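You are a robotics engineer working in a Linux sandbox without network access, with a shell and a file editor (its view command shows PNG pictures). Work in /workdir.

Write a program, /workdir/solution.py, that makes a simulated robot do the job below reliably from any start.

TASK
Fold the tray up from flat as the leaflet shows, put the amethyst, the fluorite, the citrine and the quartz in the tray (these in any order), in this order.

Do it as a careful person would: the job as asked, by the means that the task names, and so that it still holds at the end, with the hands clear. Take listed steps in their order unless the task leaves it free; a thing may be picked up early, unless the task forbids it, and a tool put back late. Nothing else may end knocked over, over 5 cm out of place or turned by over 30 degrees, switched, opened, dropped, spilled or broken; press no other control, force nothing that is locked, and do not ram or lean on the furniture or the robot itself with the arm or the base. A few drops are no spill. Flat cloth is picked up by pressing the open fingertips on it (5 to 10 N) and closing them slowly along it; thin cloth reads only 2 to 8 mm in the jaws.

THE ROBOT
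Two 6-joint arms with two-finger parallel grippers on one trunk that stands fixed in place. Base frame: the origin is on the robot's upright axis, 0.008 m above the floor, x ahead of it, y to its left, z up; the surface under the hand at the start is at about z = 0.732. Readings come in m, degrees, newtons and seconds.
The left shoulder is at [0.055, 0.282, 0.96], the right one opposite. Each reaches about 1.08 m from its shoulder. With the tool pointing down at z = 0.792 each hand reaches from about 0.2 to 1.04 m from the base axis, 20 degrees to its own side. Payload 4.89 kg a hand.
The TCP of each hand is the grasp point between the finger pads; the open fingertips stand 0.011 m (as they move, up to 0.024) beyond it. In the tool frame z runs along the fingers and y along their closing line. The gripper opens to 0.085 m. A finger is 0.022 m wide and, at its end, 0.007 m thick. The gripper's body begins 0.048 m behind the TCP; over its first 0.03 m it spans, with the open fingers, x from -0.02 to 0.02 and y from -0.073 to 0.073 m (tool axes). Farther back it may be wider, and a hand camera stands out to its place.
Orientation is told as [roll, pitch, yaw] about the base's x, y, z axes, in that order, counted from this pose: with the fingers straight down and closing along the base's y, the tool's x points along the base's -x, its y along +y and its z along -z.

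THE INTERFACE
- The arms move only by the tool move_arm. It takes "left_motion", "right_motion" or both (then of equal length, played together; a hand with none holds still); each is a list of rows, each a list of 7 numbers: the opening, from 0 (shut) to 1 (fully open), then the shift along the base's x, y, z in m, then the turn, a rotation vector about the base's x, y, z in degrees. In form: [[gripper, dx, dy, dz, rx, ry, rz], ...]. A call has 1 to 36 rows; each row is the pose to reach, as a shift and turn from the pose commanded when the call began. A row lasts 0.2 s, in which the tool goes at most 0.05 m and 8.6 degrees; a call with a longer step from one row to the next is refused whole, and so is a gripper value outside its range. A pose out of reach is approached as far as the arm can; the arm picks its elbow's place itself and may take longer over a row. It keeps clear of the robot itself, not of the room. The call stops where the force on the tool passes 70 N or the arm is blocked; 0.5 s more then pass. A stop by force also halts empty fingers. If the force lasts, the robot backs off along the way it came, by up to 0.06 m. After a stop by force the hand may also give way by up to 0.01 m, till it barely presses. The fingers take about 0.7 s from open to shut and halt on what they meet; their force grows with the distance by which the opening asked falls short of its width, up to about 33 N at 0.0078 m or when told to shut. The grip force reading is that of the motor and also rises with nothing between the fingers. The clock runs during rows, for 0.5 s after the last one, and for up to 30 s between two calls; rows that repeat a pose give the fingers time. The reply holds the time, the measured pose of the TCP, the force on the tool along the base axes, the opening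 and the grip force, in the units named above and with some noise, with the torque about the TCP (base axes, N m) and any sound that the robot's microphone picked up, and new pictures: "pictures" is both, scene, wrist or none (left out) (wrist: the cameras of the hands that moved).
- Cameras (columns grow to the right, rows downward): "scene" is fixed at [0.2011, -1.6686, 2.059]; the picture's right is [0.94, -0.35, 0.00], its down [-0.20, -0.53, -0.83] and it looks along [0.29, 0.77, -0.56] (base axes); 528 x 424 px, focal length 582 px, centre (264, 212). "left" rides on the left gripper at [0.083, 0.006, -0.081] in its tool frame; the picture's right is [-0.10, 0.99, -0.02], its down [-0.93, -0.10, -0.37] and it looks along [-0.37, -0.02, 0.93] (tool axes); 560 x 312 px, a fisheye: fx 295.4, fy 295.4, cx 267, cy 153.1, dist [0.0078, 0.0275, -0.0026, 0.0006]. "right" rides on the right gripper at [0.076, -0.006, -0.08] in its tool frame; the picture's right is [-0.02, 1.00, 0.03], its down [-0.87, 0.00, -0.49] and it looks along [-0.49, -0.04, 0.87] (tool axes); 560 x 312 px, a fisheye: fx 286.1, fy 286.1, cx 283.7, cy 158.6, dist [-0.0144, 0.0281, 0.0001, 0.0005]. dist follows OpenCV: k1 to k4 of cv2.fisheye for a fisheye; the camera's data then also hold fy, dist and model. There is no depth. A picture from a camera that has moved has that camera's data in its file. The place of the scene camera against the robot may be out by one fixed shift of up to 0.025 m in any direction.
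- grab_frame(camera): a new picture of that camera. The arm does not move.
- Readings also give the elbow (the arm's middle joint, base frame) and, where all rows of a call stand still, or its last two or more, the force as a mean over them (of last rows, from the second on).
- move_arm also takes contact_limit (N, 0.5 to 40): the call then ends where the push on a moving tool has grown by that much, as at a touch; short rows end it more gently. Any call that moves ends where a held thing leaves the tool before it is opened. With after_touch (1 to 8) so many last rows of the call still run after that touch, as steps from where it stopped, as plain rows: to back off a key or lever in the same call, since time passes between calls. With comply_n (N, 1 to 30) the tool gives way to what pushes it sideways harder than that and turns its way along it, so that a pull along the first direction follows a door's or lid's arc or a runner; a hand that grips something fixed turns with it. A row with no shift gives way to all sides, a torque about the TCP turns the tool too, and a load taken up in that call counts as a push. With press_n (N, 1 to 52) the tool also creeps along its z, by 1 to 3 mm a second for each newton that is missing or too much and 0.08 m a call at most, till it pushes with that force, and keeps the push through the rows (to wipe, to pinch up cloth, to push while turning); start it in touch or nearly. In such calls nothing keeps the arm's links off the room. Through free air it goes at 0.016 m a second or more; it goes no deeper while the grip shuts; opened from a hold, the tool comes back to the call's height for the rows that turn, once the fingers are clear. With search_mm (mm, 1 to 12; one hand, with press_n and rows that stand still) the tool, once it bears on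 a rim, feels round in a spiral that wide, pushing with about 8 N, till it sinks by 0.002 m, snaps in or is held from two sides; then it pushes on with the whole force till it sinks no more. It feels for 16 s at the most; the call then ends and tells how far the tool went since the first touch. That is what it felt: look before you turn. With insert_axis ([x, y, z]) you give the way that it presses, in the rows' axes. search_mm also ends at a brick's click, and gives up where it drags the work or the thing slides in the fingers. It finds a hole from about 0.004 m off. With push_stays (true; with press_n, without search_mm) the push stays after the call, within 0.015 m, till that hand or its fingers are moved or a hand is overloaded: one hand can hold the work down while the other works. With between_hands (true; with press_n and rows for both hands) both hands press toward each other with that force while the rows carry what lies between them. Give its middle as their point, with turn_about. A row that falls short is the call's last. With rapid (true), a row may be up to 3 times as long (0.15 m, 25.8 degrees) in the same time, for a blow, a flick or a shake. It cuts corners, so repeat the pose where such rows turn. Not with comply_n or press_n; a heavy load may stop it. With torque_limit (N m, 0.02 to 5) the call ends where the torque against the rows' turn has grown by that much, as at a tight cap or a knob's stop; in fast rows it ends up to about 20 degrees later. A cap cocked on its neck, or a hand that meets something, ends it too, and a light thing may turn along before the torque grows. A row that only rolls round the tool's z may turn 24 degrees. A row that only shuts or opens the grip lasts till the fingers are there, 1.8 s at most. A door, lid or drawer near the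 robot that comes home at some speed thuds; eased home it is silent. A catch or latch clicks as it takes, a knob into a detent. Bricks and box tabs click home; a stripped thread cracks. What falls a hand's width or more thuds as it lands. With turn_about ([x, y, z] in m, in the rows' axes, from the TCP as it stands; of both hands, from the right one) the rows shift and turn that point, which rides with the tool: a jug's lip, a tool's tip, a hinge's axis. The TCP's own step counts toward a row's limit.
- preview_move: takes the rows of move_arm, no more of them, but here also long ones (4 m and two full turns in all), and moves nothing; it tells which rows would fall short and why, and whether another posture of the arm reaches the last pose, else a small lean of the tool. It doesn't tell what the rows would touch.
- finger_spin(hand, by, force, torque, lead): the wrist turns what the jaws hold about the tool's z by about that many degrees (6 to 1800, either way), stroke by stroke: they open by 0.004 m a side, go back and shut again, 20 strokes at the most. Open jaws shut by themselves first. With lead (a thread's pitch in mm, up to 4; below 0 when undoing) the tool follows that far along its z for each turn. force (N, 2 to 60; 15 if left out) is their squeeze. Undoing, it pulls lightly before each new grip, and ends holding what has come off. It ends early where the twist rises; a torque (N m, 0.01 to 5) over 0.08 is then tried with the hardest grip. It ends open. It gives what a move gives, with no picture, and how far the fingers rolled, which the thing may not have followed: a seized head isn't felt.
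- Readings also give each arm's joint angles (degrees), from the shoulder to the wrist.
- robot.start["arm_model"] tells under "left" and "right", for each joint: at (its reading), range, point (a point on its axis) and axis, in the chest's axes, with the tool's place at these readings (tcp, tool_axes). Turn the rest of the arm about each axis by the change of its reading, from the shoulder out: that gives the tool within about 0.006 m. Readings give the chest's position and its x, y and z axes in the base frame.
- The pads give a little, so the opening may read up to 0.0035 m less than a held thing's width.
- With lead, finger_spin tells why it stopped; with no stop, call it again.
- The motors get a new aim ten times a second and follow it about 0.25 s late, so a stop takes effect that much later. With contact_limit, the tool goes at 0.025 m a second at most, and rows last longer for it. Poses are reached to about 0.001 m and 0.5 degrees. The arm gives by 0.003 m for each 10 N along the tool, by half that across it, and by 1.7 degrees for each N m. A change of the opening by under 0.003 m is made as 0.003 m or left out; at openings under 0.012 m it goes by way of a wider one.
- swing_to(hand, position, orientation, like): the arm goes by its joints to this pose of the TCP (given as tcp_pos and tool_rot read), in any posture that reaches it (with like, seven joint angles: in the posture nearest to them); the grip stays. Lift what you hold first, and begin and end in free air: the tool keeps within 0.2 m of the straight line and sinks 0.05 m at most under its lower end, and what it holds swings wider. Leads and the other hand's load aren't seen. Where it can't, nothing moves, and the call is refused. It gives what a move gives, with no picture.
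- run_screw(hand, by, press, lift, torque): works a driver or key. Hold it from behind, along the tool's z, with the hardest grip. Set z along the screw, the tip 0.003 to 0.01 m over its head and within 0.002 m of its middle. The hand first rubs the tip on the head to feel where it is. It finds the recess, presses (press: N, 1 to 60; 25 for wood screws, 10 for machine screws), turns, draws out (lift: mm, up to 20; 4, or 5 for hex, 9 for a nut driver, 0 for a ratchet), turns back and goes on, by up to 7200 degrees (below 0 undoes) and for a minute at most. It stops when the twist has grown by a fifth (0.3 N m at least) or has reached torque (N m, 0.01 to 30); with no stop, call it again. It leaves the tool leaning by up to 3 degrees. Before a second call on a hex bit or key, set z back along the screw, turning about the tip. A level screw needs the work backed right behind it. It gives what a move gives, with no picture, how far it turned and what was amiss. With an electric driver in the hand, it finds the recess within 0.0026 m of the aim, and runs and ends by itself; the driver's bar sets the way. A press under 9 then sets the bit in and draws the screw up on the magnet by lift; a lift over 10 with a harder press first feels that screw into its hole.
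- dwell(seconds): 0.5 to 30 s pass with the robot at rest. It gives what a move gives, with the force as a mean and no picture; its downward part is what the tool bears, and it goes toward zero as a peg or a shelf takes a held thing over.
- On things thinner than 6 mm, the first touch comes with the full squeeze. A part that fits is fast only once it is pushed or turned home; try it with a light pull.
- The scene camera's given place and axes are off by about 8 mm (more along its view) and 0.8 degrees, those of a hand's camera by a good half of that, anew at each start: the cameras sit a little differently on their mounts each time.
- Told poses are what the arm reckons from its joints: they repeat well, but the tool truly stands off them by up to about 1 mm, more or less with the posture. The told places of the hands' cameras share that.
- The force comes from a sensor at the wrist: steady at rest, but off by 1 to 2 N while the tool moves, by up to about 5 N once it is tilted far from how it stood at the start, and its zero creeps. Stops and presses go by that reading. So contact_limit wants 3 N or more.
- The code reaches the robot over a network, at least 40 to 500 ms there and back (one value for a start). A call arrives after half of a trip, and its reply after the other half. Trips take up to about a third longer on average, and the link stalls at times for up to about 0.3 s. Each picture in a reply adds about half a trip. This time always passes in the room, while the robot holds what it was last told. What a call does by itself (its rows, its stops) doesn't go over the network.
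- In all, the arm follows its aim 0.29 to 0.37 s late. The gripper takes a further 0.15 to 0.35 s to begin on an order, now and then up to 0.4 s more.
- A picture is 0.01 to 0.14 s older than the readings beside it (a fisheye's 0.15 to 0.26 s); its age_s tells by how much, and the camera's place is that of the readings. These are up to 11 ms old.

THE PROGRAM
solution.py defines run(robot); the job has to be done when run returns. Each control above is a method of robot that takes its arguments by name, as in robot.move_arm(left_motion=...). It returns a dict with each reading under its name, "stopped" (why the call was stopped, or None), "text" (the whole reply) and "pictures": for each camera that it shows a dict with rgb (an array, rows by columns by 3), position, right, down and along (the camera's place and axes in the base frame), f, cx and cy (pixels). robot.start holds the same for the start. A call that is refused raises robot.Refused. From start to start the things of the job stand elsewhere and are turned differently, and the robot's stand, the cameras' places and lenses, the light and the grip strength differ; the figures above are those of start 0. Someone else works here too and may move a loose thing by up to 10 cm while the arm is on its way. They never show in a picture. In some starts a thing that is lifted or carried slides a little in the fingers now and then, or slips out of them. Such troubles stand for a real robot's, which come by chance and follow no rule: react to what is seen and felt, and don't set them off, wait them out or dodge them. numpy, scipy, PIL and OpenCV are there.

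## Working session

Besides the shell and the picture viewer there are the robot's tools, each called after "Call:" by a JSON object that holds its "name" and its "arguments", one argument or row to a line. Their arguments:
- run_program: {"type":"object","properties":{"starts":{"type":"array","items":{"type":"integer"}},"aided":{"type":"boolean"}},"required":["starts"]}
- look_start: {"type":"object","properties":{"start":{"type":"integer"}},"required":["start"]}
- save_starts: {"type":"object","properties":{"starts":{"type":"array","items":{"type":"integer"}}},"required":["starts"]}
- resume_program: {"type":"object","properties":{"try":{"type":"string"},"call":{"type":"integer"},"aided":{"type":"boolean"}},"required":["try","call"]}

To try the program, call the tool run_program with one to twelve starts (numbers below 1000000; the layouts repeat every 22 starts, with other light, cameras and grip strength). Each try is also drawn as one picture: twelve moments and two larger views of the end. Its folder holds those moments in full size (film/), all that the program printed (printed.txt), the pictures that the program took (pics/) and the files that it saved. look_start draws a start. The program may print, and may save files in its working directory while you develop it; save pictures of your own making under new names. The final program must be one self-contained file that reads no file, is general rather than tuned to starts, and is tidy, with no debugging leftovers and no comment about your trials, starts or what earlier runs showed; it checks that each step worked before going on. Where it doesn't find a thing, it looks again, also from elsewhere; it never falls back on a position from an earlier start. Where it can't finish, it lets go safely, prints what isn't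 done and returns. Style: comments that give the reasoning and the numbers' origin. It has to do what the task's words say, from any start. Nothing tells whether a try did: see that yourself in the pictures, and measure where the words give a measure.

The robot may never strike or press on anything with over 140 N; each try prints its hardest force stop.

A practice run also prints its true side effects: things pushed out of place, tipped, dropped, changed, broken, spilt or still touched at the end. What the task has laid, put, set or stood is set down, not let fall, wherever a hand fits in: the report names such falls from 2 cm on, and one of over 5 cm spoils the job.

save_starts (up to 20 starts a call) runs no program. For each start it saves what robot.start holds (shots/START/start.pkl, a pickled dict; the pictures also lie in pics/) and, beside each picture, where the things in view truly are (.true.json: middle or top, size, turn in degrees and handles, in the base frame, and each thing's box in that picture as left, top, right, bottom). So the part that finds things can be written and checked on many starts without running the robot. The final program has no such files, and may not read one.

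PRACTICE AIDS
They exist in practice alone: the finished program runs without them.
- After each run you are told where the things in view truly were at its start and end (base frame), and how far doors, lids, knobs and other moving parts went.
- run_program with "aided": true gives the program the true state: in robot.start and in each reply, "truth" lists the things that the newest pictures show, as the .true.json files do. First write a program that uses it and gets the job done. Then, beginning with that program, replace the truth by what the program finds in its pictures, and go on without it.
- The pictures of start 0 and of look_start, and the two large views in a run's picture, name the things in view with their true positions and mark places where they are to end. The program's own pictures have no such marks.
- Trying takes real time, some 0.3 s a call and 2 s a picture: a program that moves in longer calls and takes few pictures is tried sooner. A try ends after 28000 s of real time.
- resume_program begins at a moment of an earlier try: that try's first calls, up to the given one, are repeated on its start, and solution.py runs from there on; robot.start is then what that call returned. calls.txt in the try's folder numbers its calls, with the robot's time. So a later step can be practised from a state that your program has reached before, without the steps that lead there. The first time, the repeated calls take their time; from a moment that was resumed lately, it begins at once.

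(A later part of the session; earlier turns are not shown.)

```bash
cd /workdir && cat src/3_tray.py
```

```text
# ---------------------------------------------------------------- the tray's shape

# The blank's pattern, measured from its middle: u runs along it and v across. It is scaled to
# the size that the cameras find.
CARD = 0.0028                      # thickness; the creases lie in its middle plane
WALL_V, WALL = 0.069, 0.048        # a long wall's crease, and the height of all walls
EAR_U, EAR_END = 0.100, 0.165      # an ear's crease and its end
END_U, TOP_U, INNER_U, FLAP_END = 0.103, 0.151, 0.1576, 0.204  # an end flap's creases and end
SLOT_U, SLOT_V = (0.0943, 0.0987), (0.0215, 0.0505)

Panel = namedtuple("Panel", "parent pivot axis outline cuts ridges")
Edges = namedtuple("Edges", "point along outward face panel")


def make_panels():
    """The blank's panels by name. Of an outline's sides, numbered by their last corner, `cuts`
    are free edges and `ridges` are creases that show from outside once they are folded."""
    def panel(parent, crease, outward, outline, cuts=(), ridges=(), su=1, sv=1):
        return Panel(parent, outward * crease + Z * CARD / 2, np.cross(outward, Z),
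                     np.array([(su * u, sv * v, CARD) for u, v in outline]), cuts, ridges)

    def strip(u0, u1, half):
        return [(u0, half), (u1, half), (u1, -half), (u0, -half)]

    rim = WALL_V + WALL
    wall = [(-EAR_U, WALL_V), (-EAR_U, rim), (EAR_U, rim), (EAR_U, WALL_V)]
    ear = [(EAR_U, 0.1145), (0.141, 0.112), (EAR_END, 0.0995), (EAR_END, 0.073), (EAR_U, 0.072)]
    inner = [(INNER_U, 0.066), (FLAP_END, 0.0635), (FLAP_END, -0.0635), (INNER_U, -0.066)]
    outer, top = strip(END_U, TOP_U, 0.070), strip(TOP_U, INNER_U, 0.066)
    panels = {"base": panel(None, 0, X, strip(-END_U, END_U, WALL_V))}
    for s in (1, -1):
        panels["wall", s] = panel("base", WALL_V, s * Y, wall, [2], [0], sv=s)
        panels["outer", s] = panel("base", END_U, s * X, outer, [1, 3], [0], su=s)
        panels["top", s] = panel(("outer", s), TOP_U, s * X, top, [], [0, 2], su=s)
        panels["inner", s] = panel(("top", s), INNER_U, s * X, inner, [1, 2, 3], su=s)
        for end in (1, -1):
            panels["ear", end, s] = panel(("wall", s), EAR_U, end * X, ear, [1, 2, 3], su=end, sv=s)
    return panels


def pattern_edges(spacing=0.004):
    """Points along the cuts and slots on the flat blank's upper face, and the ridges on its lower."""
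    lines = [(name, p.outline[i - 1], p.outline[i], p.outline.mean(0), 1, face)
             for name, p in PANELS.items() for sides, face in ((p.cuts, Z), (p.ridges, -Z)) for i in sides]
    for mirror in np.array([(1, 1, 1), (1, -1, 1), (-1, 1, 1), (-1, -1, 1)]):
        slot = mirror * [(SLOT_U[i], SLOT_V[j], CARD) for i, j in ((0, 0), (0, 1), (1, 1), (1, 0))]
        lines += [("base", slot[i - 1], slot[i], slot.mean(0), -1, Z) for i in range(4)]
    rows = []
    for name, a, b, middle, sense, face in lines:
        outward = np.cross(unit(b - a), Z)
        outward *= sense * np.sign(outward @ (a - middle))
        start = a if face[2] > 0 else a + CARD * (outward / 2 - Z)
        count = max(1, round(np.linalg.norm(b - a) / spacing))
        rows += [(start + (b - a) * (k + 0.5) / count, unit(b - a), outward, face, NAMES.index(name))
                 for k in range(count)]
    return Edges(*map(np.array, zip(*rows)))


PANELS = make_panels()
NAMES = list(PANELS)
CREASES = NAMES[1:]  # each named after the panel that it carries
PATTERN = pattern_edges()


class Tray:
    """Where the tray lies and how far each crease is folded. U points to the robot's left
    and V toward the robot; heights count from the table."""

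    def __init__(self, z):
        self.middle = np.array([0.0, 0.0, z])
        self.yaw = 90.0
        self.scale = 1.0
        self.fold = dict.fromkeys(NAMES, 0.0)
        self.locked = set()  # the creases that the tabs hold square

    @property
    def axes(self):
        return turn(Z, self.yaw)

    @property
    def U(self):
        return self.axes[:, 0]

    @property
    def V(self):
        return self.axes[:, 1]

    @property
    def finished(self):
        return self.locked == set(CREASES)

    def moved(self, middle, yaw):
        other = copy.copy(self)
        other.middle, other.yaw = np.array(middle), yaw
        return other

    def steps_to(self, goal):
        """The tray on its way to the goal, every 2 cm or 8 degrees."""
        shift, turned = goal.middle - self.middle, goal.yaw - self.yaw
        count = int(max(np.linalg.norm(shift) / 0.02, abs(turned) / 8)) + 2
        return [self.moved(self.middle + t * shift, self.yaw + t * turned) for t in np.linspace(0, 1, count)]

    def swap_ends(self):
        """After a half turn: the same tray, told so that U points to the left again."""
        self.yaw %= 180
        opposite = {name: (name[0], *(-sign for sign in name[1:])) for name in CREASES}
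        self.fold = {opposite.get(name, name): angle for name, angle in self.fold.items()}
        self.locked = {opposite[name] for name in self.locked}

    def at(self, u, v, z):
        return self.middle + self.axes @ (u, v, z) * self.scale

    def local(self, points):
        return (points - self.middle) @ self.axes / self.scale

    def loose(self):
        """The creases that have been bent but aren't locked, so that their angles have to be seen."""
        return [name for name in CREASES if name not in self.locked
                and max(self.fold[name], self.fold[PANELS[name].parent]) > 10]

    def lock(self, end):
        """The tabs hold this end square, and through its ears the long walls."""
        self.locked |= {name for name in CREASES if name[0] == "wall" or name[1] == end}
        self.fold.update(dict.fromkeys(self.locked, 90.0))

    def frames(self):
        """For each panel (R, t) such that a point p of the pattern lies at scale * R p + t."""
        frames = {None: (self.axes, self.middle)}
        for name, panel in PANELS.items():
            R, t = frames[panel.parent]
            own = turn(panel.axis, self.fold[name])
            frames[name] = R @ own, t + self.scale * R @ (panel.pivot - own @ panel.pivot)
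        return [np.array([frames[name][i] for name in NAMES]) for i in (0, 1)]

    def edges(self):
        R, t = (part[PATTERN.panel] for part in self.frames())
        point, along, outward, face = (np.einsum("nij,nj->ni", R, part) for part in PATTERN[:4])
        return Edges(self.scale * point + t, along, outward, face, PATTERN.panel)

    def outlines(self):
        return [self.scale * panel.outline @ R.T + t for panel, R, t in zip(PANELS.values(), *self.frames())]

    def gap(self, points):
        """How far these points lie from the tray, seen from above."""
        points, gaps = self.local(points)[..., :2], []
        for outline in self.outlines():
            corners = self.local(outline)[:, :2]
            gaps.append(np.linalg.norm(points - np.clip(points, corners.min(0), corners.max(0)), axis=-1))
        return np.min(gaps, 0)

    def silhouette(self, view):
        mask = np.zeros(view.light.shape, np.uint8)
        for outline in self.outlines():
            if np.all((outline - view.eye) @ view.axes[:, 2] > 0):
                border = np.linspace(outline, np.roll(outline, -1, 0), 8, axis=1).reshape(-1, 3)
                cv2.fillPoly(mask, [view.project(border).round().astype(np.int32)], 1)
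        return ndimage.binary_dilation(mask, iterations=2)

    def covered(self, points, eye):
        """Which of these points have a panel between them and the eye."""
        hidden = np.zeros(len(points), bool)
        for panel, R, t in zip(PANELS.values(), *self.frames()):
            a, b = ((q - t) @ R / self.scale - Z * CARD / 2 for q in (points, eye))
            share = a[:, 2] / (a[:, 2] - b[2] + 1e-12)
            hit = (a + (b - a) * share[:, None])[:, :2]
            corners = panel.outline[:, :2]
            hidden |= ((share > 0) & (share < 1)
                       & np.all((hit > corners.min(0) - 0.001) & (hit < corners.max(0) + 0.001), 1))
        return hidden

    def seen(self, view):
        """The edge points that the view should show: their numbers, pixels and outward normals.
        Either the pale face ends at such a point, or, seen from behind, the dark cut begins."""
        edges = self.edges()
        sight = unit(view.eye - edges.point)
        face_on = np.sum(sight * edges.face, 1) > 0
        cut_on = (np.sum(sight * edges.outward, 1) > 0.5) & (PATTERN.face[:, 2] > 0)
        pixels, normals = view.across(edges.point, edges.along,
                                      np.where(face_on[:, None], edges.outward, -edges.face))
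        lifted = edges.point + 0.002 * edges.outward + 0.001 * edges.face
        shown = (face_on | cut_on) & (view.read(view.clear, pixels) > 0.99) & ~self.covered(lifted, view.eye)
        # While an ear still lies beside an end flap, only a slit parts the two.
        for end in (1, -1):
            side = np.sign(PATTERN.point[:, 1])
            flat = np.where(side > 0, self.fold["wall", 1], self.fold["wall", -1]) < 60
            shown &= ~(flat & (edges.panel == NAMES.index(("outer", end))))
        return np.flatnonzero(shown), pixels[shown], normals[shown]


# ---------------------------------------------------------------- finding the tray

def search_tray(tray, views, grid):
    """Slides the tray's outline, as it looks from above, over the views and puts the tray where
    most light falls off across it. Each edge is sought at its own height, to the nearest 16 mm."""
    edges = tray.edges()
    upright = edges.outward[:, 2] > 0.9
    shown = upright | (edges.face[:, 2] > 0.5)
    outward = (np.where(upright[:, None], -edges.face, edges.outward) @ tray.axes)[shown]
    points = tray.local(edges.point)[shown] * tray.scale
    levels = np.round(points[:, 2] / 0.016)
    layers = [(light_slopes(views, grid, tray.middle[2] + points[use, 2].mean()), points[use], outward[use])
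              for use in (levels == level for level in np.unique(levels))]
    best = -np.inf
    for yaw in tray.yaw + np.arange(-90, 90, 3):
        score = sum(outline_scores(slope, grid, points, outward, yaw) for slope, points, outward in layers)
        if score.max() > best:
            best, tray.yaw = score.max(), yaw
            tray.middle[:2] = grid.xy[np.unravel_index(score.argmax(), grid.shape)]


def search_crease(tray, view, name):
    """Sets a crease to the angle at which its panel's edges show best, or flat if they don't show
    along half their length. Under 15 degrees they couldn't be told from the edges beneath them."""
    def evidence(angle):
        tray.fold[name] = angle
        numbers, pixels, normals = tray.seen(view)
        own = np.isin(PATTERN.panel[numbers], panels)
        drops = np.max([view.drop(pixels[own] + s * normals[own], normals[own]) for s in (-2, 0, 2)], 0)
        return np.sum(np.clip(drops, 0, 0.2) - 0.1)

    panels = [NAMES.index(name)] + [NAMES.index(("inner", name[1]))] * (name[0] == "outer")
    total, angle = max((evidence(angle), angle) for angle in np.arange(15, 106, 1.5))
    tray.fold[name] = angle if total > 0 else 0.0


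def match_edges(tray, view, reach):
    """For each edge point in sight, the likeliest fall of light within `reach` (m) of it."""
    numbers, pixels, normals = tray.seen(view)
    distance = np.linalg.norm(tray.edges().point[numbers] - view.eye, axis=1)
    shares = np.linspace(-1, 1, 61)
    offsets = np.maximum(reach * view.picture["f"] / distance, 2)[:, None] * shares
    line = pixels[:, None] + offsets[..., None] * normals[:, None]
    inner, outer = (view.read(view.light, line + s * normals[:, None]) for s in (-1, 1))
    pick = np.argmax((inner - outer) * (1 - 0.2 * shares ** 4), 1)
    found = line[np.arange(len(pick)), pick]
    good = (np.abs(shares[pick]) < 0.8) & (view.drop(found, normals) > 0.07)
    return numbers, found, normals, good


def fit_tray(tray, views, reaches, folds=(), mounts=(), height=False):
    """Refines the tray's place, and these creases, on ever nearer edges. With `mounts` the cameras'
    places and the blank's size are found too. Returns each view's share of edges found."""
    def state():
        return np.concatenate([tray.middle, [tray.yaw, tray.scale], [tray.fold[n] for n in folds], *mounts])

    def adopt(x):
        tray.middle, tray.yaw, tray.scale = x[:3].copy(), x[3], x[4]
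        tray.fold.update(zip(folds, x[5:]))
        for mount, values in zip(mounts, x[5 + len(folds):].reshape(-1, 6)):
            mount[:] = values

    def misfit(change):
        adopt(first + change * spread)
        points = tray.edges().point
        gaps = np.concatenate([np.sum((view.project(points[numbers]) - found) * normals, 1)[good]
                               for view, (numbers, found, normals, good) in zip(views, matches)])
        return np.r_[np.sign(gaps) * np.sqrt(np.log1p(gaps ** 2)), 2 * change]

    # How far each unknown may be off. A hand camera's told place is about 3 mm and 0.3 degrees
    # off along each axis.
    spread = np.concatenate([[0.02, 0.02, 0.02 if height else 1e-6, 10, 0.03 if mounts else 1e-6],
                             [10] * len(folds), *[[0.003] * 3 + [0.005] * 3] * len(mounts)])
    first, change = state(), np.zeros(len(spread))
    for reach in reaches:
        matches = [match_edges(tray, view, reach) for view in views]
        change = optimize.least_squares(misfit, change, method="lm", max_nfev=8 * (len(change) + 1)).x
        adopt(first + change * spread)
    found = [match_edges(tray, view, reaches[-1])[3] for view in views]
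    return np.array([good.mean() if len(good) > 30 else np.nan for good in found])
```

```bash
cd /workdir && cat src/4_table.py
```

```text
# ---------------------------------------------------------------- the table and what is on it

RIM = 0.017                             # width of the lighter wooden rim round the top
BLOCK = np.array([0.054, 0.046, 0.012])  # the pale block under a mineral, give or take 8 %
# Log colour of each mineral against its block: red less green, blue less green, and lightness.
MINERALS = {"amethyst": (0.2, 0.35, -0.7), "fluorite": (-0.35, -0.1, -0.7),
            "citrine": (0.15, -0.45, -0.55), "quartz": (0.15, -0.05, -1.05)}
MINERAL_TOP, MINERAL_RADIUS = 0.048, 0.038
TALL = 0.27                             # the leaflet; nothing else on the table stands higher


class Table:
    """The table's front edge, where its top is bare, and where minerals and other things stand."""

    def __init__(self, views, tray):
        self.z = tray.middle[2]
        self.grid = Grid(*WORKSPACE, 0.003)
        self.find_edge(views, tray)
        self.sort_out(views, tray)

    def inside(self, points):
        """How far behind the front edge these points lie."""
        return np.asarray(points)[..., :2] @ self.inward[:2] - self.edge

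    def place(self, inside, y):
        """The point on the top at this y that lies so far behind the front edge."""
        return np.array([(self.edge + inside - y * self.inward[1]) / self.inward[0], y, self.z])

    def room_at(self, points):
        """The level distance to the nearest thing that is neither the tray nor a mineral."""
        return self.grid.read(self.room - 1, points) + 1  # 1 m where the grid ends

    def find_edge(self, views, tray):
        """Seeks the line where the top gives way to the lighter rim, with another change of colour
        a rim's width nearer to the robot."""
        lighter, change, count = np.zeros((3, *self.grid.shape))
        for view in views:
            rgb, clear = view.plan(view.rgb, self.grid.at(self.z))
            rise = -np.gradient(cv2.GaussianBlur(np.log(rgb + 10), (0, 0), 0.8), axis=0)
            lighter += clear * rise[..., 0] / (np.abs(rise[..., 0]) + 0.1)
            change += clear * (1 - 0.1 / (np.abs(rise).max(2) + 0.1))
            count += clear
        lighter, change = lighter / np.maximum(count, 1), change / np.maximum(count, 1)
        best = -np.inf
        for angle in np.arange(-20, 20, 0.25):
            inward, along = turn(Z, angle).T[:2]
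            edges = tray.middle @ inward - np.arange(0, 0.4, 0.001)
            lines = edges[:, None, None] * inward + np.linspace(-0.45, 0.45, 90)[:, None] * along
            score = (self.grid.read(lighter, lines + RIM * inward) + 0.5 * self.grid.read(change, lines)).mean(1)
            if score.max() > best:
                best, self.edge = score.max(), edges[score.argmax()]
                self.angle, self.inward, self.along = angle, inward, along

    def bare_pixels(self, view, tray):
        """The pixels that show the bare top: large patches without an outline in them, of the
        colour that is commonest behind the front edge. Shadows are too soft to make outlines."""
        colour = np.log(cv2.GaussianBlur(view.rgb, (0, 0), 1) + 10)
        rough = np.sqrt(np.sum(np.square(np.gradient(colour, axis=(0, 1))), axis=(0, 3)))
        cells = self.grid.at(self.z)[::3, ::3]
        sample, clear = view.plan(np.dstack([colour, rough]), cells)
        clear &= (np.abs(self.inside(cells) - 0.16) < 0.13) & (np.abs(cells[..., 1]) < 0.5) & (tray.gap(cells) > 0.03)
        if clear.sum() < 50:
            return np.zeros(rough.shape, bool)
        *usual, grain = np.median(sample[clear], 0)
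        outline = max(0.05, 3.5 * grain)
        patches = ndimage.label(ndimage.binary_erosion((rough < outline) & (view.clear > 0), iterations=2))[0]
        columns, rows = view.project(cells[clear]).astype(int).T
        bare = np.zeros(rough.shape, bool)
        for number in np.flatnonzero(np.bincount(patches[rows, columns])[1:] > 50) + 1:
            off = np.median(colour[patches == number], 0) - usual
            if np.ptp(off) < 0.1 and abs(off.mean()) < 0.4:
                bare |= patches == number
        return ndimage.binary_dilation(bare, iterations=3)

    def sort_out(self, views, tray):
        """A place is bare if any view sees the top there. What is left over, apart from the tray,
        is a mineral if it is small, low and stands free, and otherwise something to keep off."""
        grid, cells = self.grid, self.grid.at(self.z)
        masks = [self.bare_pixels(view, tray) for view in views]
        bare = np.zeros(grid.shape, bool)
        for view, mask in zip(views, masks):
            share, clear = view.plan(mask.astype(np.float32), cells)
            bare |= clear & (share > 0.5)
        top = cv2.fillConvexPoly(np.zeros(grid.shape, np.uint8),
                                 cv2.convexHull(cv2.findNonZero(bare.astype(np.uint8))), 1) > 0
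        top &= self.inside(cells) > RIM
        taken = ndimage.binary_opening(top & ~bare & (tray.gap(cells) > 0.002), iterations=3)
        depth = ndimage.distance_transform_edt(taken) * grid.step
        ring = 0.055 * np.array([turn(Z, angle) @ X for angle in range(0, 360, 15)])
        masks = [(mask | tray.silhouette(view)) * view.clear for view, mask in zip(views, masks)]
        self.minerals, others = [], taken.copy()
        # The largest circle inside a block is 21 to 25 mm in radius; blur and shade add or take 10.
        for point in cells[(depth == ndimage.maximum_filter(depth, 15)) & (depth > 0.015) & (depth < 0.036)]:
            above = point + Z * np.linspace(0.06, 0.1, 5)[:, None]
            air = np.max([view.read(mask, view.project(above)) for view, mask in zip(views, masks)], 0)
            if air.mean() > 0.55 and grid.read(taken, point + ring).mean() < 0.4 and grid.read(others, point):
                self.minerals.append(point)
                others &= np.linalg.norm(cells - point, axis=2) > 0.055
        self.room = ndimage.distance_transform_edt(~ndimage.binary_opening(others, iterations=3)) * grid.step
        self.margin = ndimage.distance_transform_edt(top) * grid.step


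Block = namedtuple("Block", "foot yaw size")  # middle of its underside, and its long side's direction


def find_block(views, near):
    """The block under a mineral within 35 mm of a point on the table, or None. Its top is lighter
    than its sides and the table; crystals hide up to half of its outline."""
    grid = Grid(near, 0.075, 0.001)
    slope = light_slopes(views, grid, near[2] + BLOCK[2])
    ends = np.array([(s / 2, t, 0) for s in (1, -1) for t in np.linspace(-0.48, 0.48, 25)])
    square = np.r_[ends, ends[:, [1, 0, 2]]]
    allowed = np.linalg.norm(grid.xy - near[:2], axis=2) < 0.035
    best, block = 0.28 * len(square), None
    for yaw in range(0, 180, 3):
        for size in np.linspace(0.92, 1.08, 5):
            score = allowed * outline_scores(slope, grid, square * BLOCK * size, np.trunc(2 * square), yaw)
            if score.max() > best:
                best, cell = score.max(), np.unravel_index(score.argmax(), grid.shape)
                block = Block(np.r_[grid.xy[cell], near[2]], yaw, size)
    return block


def name_mineral(view, block, names):
    """Which of these minerals stands on the block, by its colour against the block's own."""
    def colours(half, z):
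        points = block.foot + Grid((0, 0), half, 0.001).at(z) @ turn(Z, block.yaw).T
        return np.log(view.plan(view.rgb, points)[0].reshape(-1, 3) + 5)

    top = colours(0.45 * BLOCK[:2], BLOCK[2])
    tint = colours(0.014, 0.028).mean(0) - np.median(top[top[:, 2] >= np.percentile(top[:, 2], 80)], 0)
    look = np.array([tint[0] - tint[1], tint[2] - tint[1], tint.mean()])
    return min(names, key=lambda name: np.linalg.norm(look - MINERALS[name]))


def minerals_in(tray, view):
    """Where crystals show in the finished tray: patches 30 mm across that differ from the card in
    hue, or are much darker than what lies round them. Shade only deepens toward the walls."""
    grid = Grid((0, 0), (0.085, 0.06), 0.002)
    rgb, clear = view.plan(view.rgb, tray.middle + grid.at(0.03) @ tray.axes.T)
    colour = np.log(rgb + 5)
    light = colour.mean(2)
    tint = colour - np.median(colour[light >= np.percentile(light, 80)], 0)
    darker = ndimage.black_tophat(np.pad(light, 30), 30)[30:-30, 30:-30]
    crystal = clear & ((np.ptp(tint, axis=2) > 0.25) | (darker > 0.35))
    share, found = ndimage.gaussian_filter(crystal.astype(float), 5, mode="constant"), []
    while share.max() > 0.45:
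        place = grid.xy[np.unravel_index(share.argmax(), grid.shape)]
        found.append(tray.at(*place, CARD))
        share[np.linalg.norm(grid.xy - place, axis=2) < 0.042] = 0
    return found
```

```bash
cd /workdir && cat src/5_strokes.py
```

```text
# ---------------------------------------------------------------- the strokes that fold

# A crease keeps a little over half of the angle that it was bent to, and some ten degrees more if
# it is held there a while. So what has to stand square by itself is bent to 155 or 170 degrees.
# Each hand works on the end of the tray that lies on its own side.

def leaning(tray, hand, outward=0, forward=0):
    """Tool axes with the jaws closing along the tray and the camera on the robot's side. The wrist
    leans by these angles toward the hand's own end of the tray and toward the robot."""
    z = -unit(Z + tray.U * SIDE[hand] * sin(outward) / cos(outward) + tray.V * sin(forward) / cos(forward))
    x = unit(tray.V - z * (tray.V @ z))
    return np.column_stack([x, np.cross(z, x), z])


def finger(tray, hand, u, v, z, R, spot=(0, 0, 0)):
    """The shut fingers at a place on the tray; u counts toward the hand's own end."""
    return tip_at(tray.at(SIDE[hand] * u, v, z), R, 0.0, spot)


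def behind(angle, radius, offset):
    """A point behind a panel folded to this angle: how far out from its crease, and how far up."""
    return radius * cos(angle) + offset * sin(angle), radius * sin(angle) - offset * cos(angle)


def watching(tray, hand):
    """From here the camera sees the whole tray past the other hand."""
    return finger(tray, hand, 0.13, 0.03, 0.15, leaning(tray, hand, 20))


def wall_pose(tray, hand, angle, radius=0.036):
    """The fingertips' corner under the front wall. Leaning any more, the arm would meet the trunk."""
    out, up = behind(angle, radius, CARD / 2)
    R = leaning(tray, hand, 10, np.interp(angle, (40, 130), (35, 25)))
    return finger(tray, hand, 0.01, WALL_V + out, CARD / 2 + up, R, -FINGER * X)


def ear_pose(tray, hand, side, angle):
    """The fingers bear on the ear first with their narrow side, later with their back."""
    out, inward = behind(angle, 0.038, CARD / 2 + 0.006 * abs(sin(angle)) + FINGER * abs(cos(angle)))
    return finger(tray, hand, EAR_U + out, side * (WALL_V - inward), 0.013, leaning(tray, hand, 22))


def flap_pose(tray, hand, angle, overlap=0.01):
    """The fingertips' upper corner under the corner of an end flap that overhangs the table. It
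    reaches farther under as the flap rises."""
    out, up = behind(angle, FLAP_END - END_U - overlap - np.interp(angle, (0, 40), (0, 0.01)), CARD / 2)
    return finger(tray, hand, END_U + out, 0.056, CARD / 2 + up, leaning(tray, hand, 45, 20),
                  (-FINGER, -SIDE[hand] * 0.007, 0))


def on_inner_wall(outer, tipped, offset=0.004):
    """(u, z) of a fingertip 33 mm along the inner wall, when the outer wall stands at `outer`
    degrees and the inner one is tipped inward from upright. The wall's top takes half the bend."""
    top = min(90, (tipped + outer - 90) / 2)
    out, up = behind(90 + tipped, 0.033, offset)
    return (END_U + WALL * cos(outer) - (INNER_U - TOP_U) * sin(top) + out,
            CARD / 2 + WALL * sin(outer) + (INNER_U - TOP_U) * cos(top) + up)


def inner_tip(tray, hand, u, z, lean, width=0.0):
    """The tip of the finger that is nearer the tray's middle, rounded to 2 mm, at (u, z)."""
    return tip_at(tray.at(SIDE[hand] * u, 0, z), leaning(tray, hand, lean), width,
                  (0, -SIDE[hand] * (width / 2 + 0.002), -0.002))


def under_flap(tray, hand):
    return inner_tip(tray, hand, FLAP_END + 0.006, 0.025, 45)


def round_flap(tray, hand, angle):
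    """The open jaws round a curled flap, with the lower fingertip behind its outer wall."""
    out, up = behind(angle, 0.038, CARD / 2)
    R = leaning(tray, hand, np.interp(angle, (40, 86), (45, 30)))
    return tip_at(tray.at(SIDE[hand] * (END_U + out), 0, up), R, 0.075, (0, SIDE[hand] * 0.075 / 2, 0))


def astride(tray, hand, tipped):
    """One finger rolls the inner wall down while the other keeps the outer wall from falling back."""
    u, z = on_inner_wall(np.interp(tipped, (75, 110), (84, 89)), tipped)
    lean = np.interp(tipped, (75, 90, 110, 150), (17, 22, 22, 0))  # keeps the load on the pad's side
    outside = END_U + np.interp(tipped, (75, 100, 120), (0.014, 0.007, 0.003))
    return inner_tip(tray, hand, u, z, lean, (outside - u + 0.002 * sin(lean)) / cos(lean) - 0.002)


# ---------------------------------------------------------------- where to work

# The blank is folded with its middle this far behind the table's edge: far enough to lie firm, and
# near enough for the front wall and 30 mm of the end flaps to overhang, so a finger gets under them.
FOLD_INSIDE = 0.036
TURN_INSIDE = 0.08   # the flat blank is squared up here, as it wanders while it turns
FILL_INSIDE = 0.12   # the finished tray stands 5 cm clear of the edge


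def body(hand, pose):
    """Points on the outside of a hand and under its wrist, whose joints are 0.11 m across."""
    wrist = wrist_joints(hand, pose)[:, None] + 0.055 * np.array([X, -X, Y, -Y, -Z])
    return np.concatenate([*hand_hulls(pose), *wrist])


def box_gap(points, half):
    return np.linalg.norm(np.maximum(np.abs(points[..., :2]) - half, 0), axis=-1)


def route_gap(route, points):
    """How near the flat blank comes to these points while it slides along a route of trays."""
    return np.min([box_gap(step.local(points), half) for a, b in zip(route, route[1:]) for step in a.steps_to(b)
                   for half in ((FLAP_END, WALL_V), (EAR_END, WALL_V + WALL))], 0)


def site_gap(site, points):
    """How near these points come to the blank as it is turned round, or to the low hands at its ends."""
    local = site.local(points)
    return np.minimum(box_gap(local, 0) - np.hypot(FLAP_END, WALL_V), box_gap(local, (0.32, 0.035)))


def work_gap(route, points):
    return np.minimum(route_gap(route, points), site_gap(route[-1], points))


def in_the_way(route, minerals):
    return work_gap(route, minerals) < MINERAL_RADIUS + 0.02


def plan_route(tray, table):
    """Chooses a place along the table's edge and the way there: clear of other things, near the
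    middle between the arms, and with few minerals to set aside."""
    others = table.grid.at(table.z)[(table.room > 0) & (table.room <= table.grid.step)]
    least_gap = min(0.025, route_gap([tray, tray], others).min(initial=1))
    minerals = np.reshape(table.minerals, (-1, 3))
    options = []
    for y in np.arange(-0.24, 0.25, 0.02):
        site = tray.moved(table.place(FOLD_INSIDE, y), 90 + table.angle)
        poses = [(hand, pose) for hand in HANDS for pose in (
            under_flap(site, hand), flap_pose(site, hand, 0), ear_pose(site, hand, -1, -10),
            finger(site, hand, 0, 0, 0.09, leaning(site, hand, 20)))]
        points = np.concatenate([body(*pose) for pose in poses])
        shortfalls = [0.02 - min(spare_reach(*pose) for pose in poses),
                      0.02 - site_gap(site, others).min(initial=1),
                      (0.06 - table.room_at(points[points[:, 2] < table.z + TALL]).min()) / 4]
        for first_y in (tray.middle[1], y):
            pivot = table.place(TURN_INSIDE, first_y)
            route = [tray.moved(tray.middle, tray.yaw), tray.moved(pivot, tray.yaw), tray.moved(pivot, site.yaw), site]
            short = np.maximum([*shortfalls, least_gap - route_gap(route, others).min(initial=1)], 0).sum()
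            options.append((500 * short + np.sum(in_the_way(route, minerals)) + 30 * y ** 2 + abs(y - tray.middle[1]),
                            route))
    return min(options, key=lambda option: option[0])[1]
```

```bash
cd /workdir && sed -n 1,330p src/6_job.py
```

```text
# ---------------------------------------------------------------- the job

class Bench:
    """Knows where things are, by looking and touching, and moves the hands among them."""

    def __init__(self, robot):
        self.rig = Rig(robot)
        self.tray = Tray(0.74)  # a table's usual height, till the cameras and a touch tell better
        self.table = None

    def obstacles(self, points, ignore=None):
        """(level distance, height) for each thing. Others get 30 mm more: they may overhang their feet."""
        table = self.table
        found = [(table.room_at(points) - 0.03, TALL),
                 (self.tray.gap(points), np.max(np.concatenate(self.tray.outlines())[:, 2]) - table.z)]
        return found + [(np.linalg.norm((points - mineral)[:, :2], axis=1) - MINERAL_RADIUS, MINERAL_TOP)
                        for mineral in table.minerals if mineral is not ignore]

    def arch(self, hand, goal, laden=False):
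        """A way to the pose that rises just enough to pass 15 mm over whatever is on it."""
        path = [self.rig.aim[hand]] + self.rig.rows(hand, [goal], 0.15)
        load = np.array([turn(Z, angle) @ (MINERAL_RADIUS, 0, -0.005) for angle in range(0, 360, 30)])
        bodies = [np.r_[body(hand, pose), fingertips(pose) + load * laden] for pose in path]
        things = [self.obstacles(points) for points in bodies]
        # A hand that starts or ends beside something only has to come no nearer to it.
        nearest = [min(0.015, *(things[i][k][0][bodies[i][:, 2] < self.table.z + top].min(initial=1) - 0.003
                                for i in (0, -1))) for k, (_, top) in enumerate(things[0])]
        heights = np.array([pose.p[2] + max((self.table.z + top + 0.015 - points[gaps < near, 2]).max(initial=0)
                                            for (gaps, top), near in zip(around, nearest))
                            for pose, points, around in zip(path, bodies, things)])
        heights = ndimage.maximum_filter1d(heights, 3, mode="nearest")
        heights = np.minimum(np.maximum.accumulate(heights), np.maximum.accumulate(heights[::-1])[::-1])
        return [within_reach(hand, raised(pose, z - pose.p[2]), 0.005) for pose, z in zip(path, heights)] + [goal]

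    def hop(self, hand, goal, *then):
        self.rig.travel({hand: self.arch(hand, within_reach(hand, goal)) + list(then)})

    def rise(self, hand, height=0.11):
        """Straight up, till the fingertips are so high over the table."""
        pose = self.rig.aim[hand]
        lift = self.tray.middle[2] + height - fingertips(pose)[2]
        if lift > 0:
            self.rig.travel({hand: [within_reach(hand, raised(pose, lift), 0.005)]})

    def withdraw(self, hands=HANDS):
        """Up above everything on the table, then out to the side."""
        high, paths = self.tray.middle[2] + TALL + 0.09, {}
        for hand in hands:
            self.rise(hand)
            pose, rest = self.rig.aim[hand], Pose(np.array([0.6, 0.45 * SIDE[hand], high]), TOOL_DOWN, 0.0)
            if np.linalg.norm(pose.p - rest.p) > 0.03:
                paths[hand] = [within_reach(hand, raised(pose, high - pose.p[2])), rest]
        if paths:
            self.rig.travel(paths)

    def survey(self, attempt=0):
        """Pictures of the whole table from above; from other places at each further attempt."""
        self.withdraw()
        views = []
        for x, y in ((0.76, 0.45), (0.79, 0.17), (0.62, 0.2)):
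            shift = 0.04 * (0, 1, -1)[attempt % 3]
            self.rig.travel({hand: [within_reach(hand, self.rig.aim[hand]._replace(
                p=np.array([x + shift, SIDE[hand] * (y + abs(shift)), self.rig.aim[hand].p[2]])))] for hand in HANDS})
            views += [self.rig.look(hand) for hand in HANDS]
        self.withdraw()
        return views

    def over_tray(self, hand, yaw=0):
        R = turn(Z, yaw) @ TOOL_DOWN
        self.hop(hand, tip_at(self.tray.middle + 0.22 * Z + 0.05 * R[:, 0], R))
        return self.rig.look(hand)

    def free_hand(self, point):
        """The hand for this place, with the other one out of its way. Near the middle, either will do."""
        hand = min(HANDS, key=lambda h: np.linalg.norm(point - shoulder(h)) + 0.05 * np.linalg.norm(point - self.rig.aim[h].p))
        self.withdraw([OTHER[hand]])
        return hand

    def touch(self, hand, pose, margin):
        """Feels downward for a surface that lies within `margin` of the fingertips in this pose."""
        self.hop(hand, raised(pose, 0.08), raised(pose, margin))
        return self.rig.go(hand, [raised(pose, -margin)], speed=0.01, contact_limit=3)

    def calibrate(self):
        """Finds the flat blank, touches it for the table's height and then uses its outline, seen
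        from many sides, to learn how the cameras really sit on the hands."""
        rig, tray = self.rig, self.tray
        for attempt in range(4):
            views = self.survey(attempt)
            search_tray(tray, views, Grid(*WORKSPACE, 0.005))
            if not np.nanmean(fit_tray(tray, views, (0.015, 0.01), height=True)) > 0.4:
                continue
            self.table = Table(views, tray)
            toucher = self.free_hand(tray.middle)
            for hand in (OTHER[toucher], toucher):
                self.withdraw([OTHER[hand]])
                views += [self.over_tray(hand, yaw) for yaw in (-40, 40)]
            if not self.touch(toucher, within_reach(toucher, tip_at(tray.middle, TOOL_DOWN)), 0.035):
                continue
            tray.middle[2] = rig.tip(toucher)[2] - CARD
            self.rise(toucher)
            if np.nanmin(fit_tray(tray, views, (0.015, 0.006, 0.003), mounts=list(rig.mount.values()))) > 0.8:
                self.table = Table(views, tray)
                return
            for mount in rig.mount.values():
                mount[:] = 0
        raise GiveUp("the flat tray wasn't found")

    def track_tray(self, views, grid=None):
        """Refits the tray where it was, or searches a grid for it. Tells whether it was found."""
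        found = copy.deepcopy(self.tray)
        if grid:
            search_tray(found, views, grid)
        if np.nanmean(fit_tray(found, views, (0.012, 0.006, 0.003), folds=found.loose())) > 0.6:
            self.tray = found
        return self.tray is found

    def look_round(self, attempt=0):
        """Finds the tray and the minerals anew."""
        for extra in range(3):
            views = self.survey(attempt + extra)
            if self.track_tray(views) or self.track_tray(views, Grid(*WORKSPACE, 0.004)):
                self.table.sort_out(views, self.tray)
                return
        raise GiveUp("the tray can't be found any more")

    def find_tray(self):
        """Finds the tray and returns a view of it from above."""
        for attempt in range(4):
            view = self.over_tray(self.free_hand(self.tray.middle), (0, 0, 30, -30)[attempt])
            if self.track_tray([view]):
                return view
            if attempt or not self.track_tray([view], Grid(self.tray.middle, 0.36, 0.004)):
                self.look_round(attempt)
        raise GiveUp("the tray doesn't look as it should")

    def slide_blank(self, goal, end=0):
        """Slides the flat blank under the open fingertips: rubber holds on card better than card
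        does on the table. They shift it by its base, but turn it only by pulling an end round."""
        def pose_on(tray):
            return tip_at(tray.at(end * (END_U + TOP_U) / 2, -0.012, 0.008), turn(Z, 90 * end) @ leaning(tray, "left"), JAW)

        rig, first = self.rig, pose_on(self.tray)
        hand = self.free_hand(first.p)
        self.hop(hand, raised(first, 0.05))
        if not rig.go(hand, [within_reach(hand, first)], speed=0.025, contact_limit=8):
            rig.go(hand, [rig.aim[hand]], rest=6, press_n=12, push_stays=True)
            self.lead_tray(hand, goal, speed=0.05, spin=20, press_n=12)
        self.rise(hand)

    def shift_by_wall(self, goal):
        """Moves the tray over the table by a long wall that stands, pinched from above."""
        rig, tray = self.rig, self.tray
        side = 1 if tray.fold["wall", 1] > 60 else -1
        hand = self.free_hand(tray.middle)
        out, up = behind(tray.fold["wall", side], 0.022, 0)
        R = (turn(tray.U, side * (tray.fold["wall", side] - 90))
             @ turn(Z, -90 if goal.yaw > tray.yaw else 90) @ leaning(tray, hand))
        wide, shut = (tip_at(tray.at(0, side * (WALL_V + out), up), R, width) for width in (0.03, 0.0))
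        self.hop(hand, raised(wide, 0.045))
        if not rig.go(hand, [wide], speed=0.025, contact_limit=5):
            rig.go(hand, [shut], speed=0.005, rest=4)
            self.lead_tray(hand, goal, speed=0.06, spin=30)
            rig.go(hand, [rig.aim[hand]._replace(width=wide.width)], rest=4)
        self.rise(hand)

    def lead_tray(self, hand, goal, **options):
        """Moves the hand as if it were fixed to the tray, till the tray lies at the goal."""
        tray, pose = self.tray, self.rig.aim[hand]
        self.rig.go(hand, [Pose(step.at(*tray.local(pose.p)), step.axes @ tray.axes.T @ pose.R, pose.width)
                           for step in tray.steps_to(goal)], rest=2, **options)
        tray.middle, tray.yaw = goal.middle.copy(), goal.yaw
        if not 0 <= tray.yaw < 180:
            tray.swap_ends()

    def settle_tray(self, place, within=0.007):
        """Brings the tray to this place, looking again after each move."""
        for _ in range(10):
            self.find_tray()
            tray = self.tray
            off, askew = np.linalg.norm(place.local(tray.middle) * (0.5, 1, 0)), place.yaw - tray.yaw
            if off < within and abs(askew) < 2.5:
                return
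            if max(tray.fold["wall", 1], tray.fold["wall", -1]) > 60:
                self.shift_by_wall(place)
            elif off > 0.025 or abs(askew) < 2.5:
                self.slide_blank(tray.moved(place.middle, tray.yaw))
            else:  # by the end that lies farther from the edge; the blank follows by four fifths
                self.slide_blank(tray.moved(tray.middle, tray.yaw + np.clip(1.25 * askew + np.sign(askew), -50, 50)),
                                 np.sign(askew))
        raise GiveUp("the tray doesn't slide to where it is wanted")

    def leave_edge(self):
        """Slides the tray back till it no longer overhangs."""
        tray, table = self.tray, self.table
        if table and table.inside(tray.middle) < FILL_INSIDE - 0.03:
            back = (FILL_INSIDE - table.inside(tray.middle)) * table.inward
            self.settle_tray(tray.moved(tray.middle + back, tray.yaw), within=0.02)


class Folder:
    """Folds the blank at the table's edge: one hand holds the base down while the other works."""

    def __init__(self, bench, site):
        self.bench, self.rig, self.site = bench, bench.rig, site
        self.holder = None

    @property
    def tray(self):
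        return self.bench.tray

    def fold(self):
        """The leaflet's order: long walls, ears, end walls, inner walls."""
        first = self.bench.free_hand(self.site.middle)
        second = OTHER[first]
        self.crease(first, ("wall", 1), self.bend_wall, 76)
        self.turn_round()
        self.crease(first, ("wall", 1), self.bend_wall, 76)
        for hand in (first, second):
            for side in (1, -1):
                self.crease(hand, ("ear", SIDE[hand], side), partial(self.turn_ear, side), 70)
        self.square_walls(second)
        for hand in (second, first):
            self.crease(hand, ("outer", SIDE[hand]), self.lift_flap, 22)
        for hand in (first, second):
            self.lock_end(hand)
        self.release()

    def crease(self, hand, name, stroke, least):
        """Makes the stroke till the camera sees the crease rest at this angle or more."""
        for _ in range(4):
            self.hold(OTHER[hand])
            stroke(hand)
            self.bench.rise(hand)
            self.inspect(hand, name)
            if self.tray.fold[name] >= least:
                return
        raise GiveUp("a crease of the tray (%s) doesn't stay folded" % name[0])

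    def inspect(self, hand, name=None):
        """Looks where the tray lies, and how far this crease stands. Puts it back if it has left the edge."""
        bench = self.bench
        if not self.holder:
            bench.hop(OTHER[hand], finger(self.tray, OTHER[hand], 0.2, 0, 0.15, leaning(self.tray, OTHER[hand], 20)))
        bench.hop(hand, watching(self.tray, hand))
        view = self.rig.look(hand)
        if name:
            search_crease(self.tray, view, name)
        if bench.track_tray([view]):
            overhang = [-bench.table.inside(self.tray.at(u, 0.055, 0)) for u in (-0.18, 0.18)]
            if min(overhang) > 0.004 and bench.table.inside(self.tray.middle) > 0.02:
                return True
        self.release()
        bench.settle_tray(self.site)
        return False

    def hold(self, hand):
        """Presses the base down: hard, and leaning out of the way, while a long wall is bent over;
        later lightly, more upright and in the middle, to stay clear of an end that stands."""
        u, lean, force = (0.045, 33, 40) if self.tray.fold["wall", 1] < 76 else (0.01, 20, 25)
        for _ in range(4):
            if self.holder == hand:
                return
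            self.release()
            if not self.inspect(OTHER[hand]):
                continue
            pose = finger(self.tray, hand, u, 0, 0.009, leaning(self.tray, hand, lean))
            self.bench.hop(hand, raised(pose, 0.08), pose)
            self.rig.go(hand, [self.rig.aim[hand]], rest=7, press_n=force, push_stays=True, insert_axis=[0, 0, -1])
            self.holder = hand
            if self.inspect(OTHER[hand]):
                off = self.tray.local(self.rig.tip(hand)) - (SIDE[hand] * u, 0, CARD)
                if np.linalg.norm(off) > 0.01 or self.rig.force(hand)[2] < force / 2:
                    self.release()
        raise GiveUp("the tray can't be held down")

    def release(self):
        if self.holder:
            self.bench.rise(self.holder)
            self.holder = None

    def push(self, hand, poses, speed, **options):
        stopped = self.rig.go(hand, poses, speed=speed, **options)
        if stopped:
            raise GiveUp("a folding stroke was stopped (%s)" % stopped)

    def bend_wall(self, hand):
        """Bends the overhanging long wall up and over; any farther would bend its ears back."""
        pose_at = partial(wall_pose, self.tray, hand)
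        self.bench.hop(hand, raised(pose_at(-22, 0.065), 0.1), pose_at(-22, 0.065))
        self.push(hand, [pose_at(-32, 0.044)] + [pose_at(angle) for angle in range(-16, 155, 10)], 0.035)
        self.rig.dwell(15)
        self.push(hand, [pose_at(angle) for angle in range(130, 50, -15)], 0.1)

    def turn_round(self):
        """No finger gets under a wall that lies on the table, so the other one is brought to the edge."""
        self.release()
        self.bench.shift_by_wall(self.site.moved(self.site.middle, self.site.yaw + 180))
        self.bench.settle_tray(self.site)

    def turn_ear(self, side, hand):
        pose_at = partial(ear_pose, self.tray, hand, side)
        outside = finger(self.tray, hand, 0.13, side * 0.125, 0.013, pose_at(0).R)
        self.bench.hop(hand, raised(outside, 0.07), outside)
        self.push(hand, [pose_at(angle) for angle in range(-10, 171, 10)], 0.05, rest=2)
        self.push(hand, [pose_at(angle) for angle in range(155, 60, -15)], 0.1)

    def square_walls(self, hand):
        """Bending the ears splays the long walls by some degrees; the end walls need them square."""
        for side in (-1, 1):
            outside, square = (finger(self.tray, hand, 0.07, side * (WALL_V + FINGER + gap), 0.035,
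                                      leaning(self.tray, hand, 22)) for gap in (0.026, -0.002))
            self.bench.hop(hand, raised(outside, 0.05), outside)
            self.push(hand, [square, square, square, outside], 0.04)
            self.bench.rise(hand, 0.085)

    def lift_flap(self, hand):
        pose_at = partial(flap_pose, self.tray, hand)
        self.bench.hop(hand, raised(pose_at(-8, -0.012), 0.1), pose_at(-8, -0.012))
        self.push(hand, [pose_at(angle) for angle in range(-10, 85, 9)], 0.06, rest=2)
        self.push(hand, [pose_at(angle) for angle in (70, 55, 40, 30)] + [pose_at(30, -0.025)], 0.1)

    def lock_end(self, hand):
        """Rolls the inner wall over the ears and down, till its tabs are heard to click home."""
        end, clicks = SIDE[hand], self.rig.clicks
        for stand_up in [self.tip_inner_wall] + 3 * [self.catch_flap]:
            self.hold(OTHER[hand])
            stand_up(hand)
```

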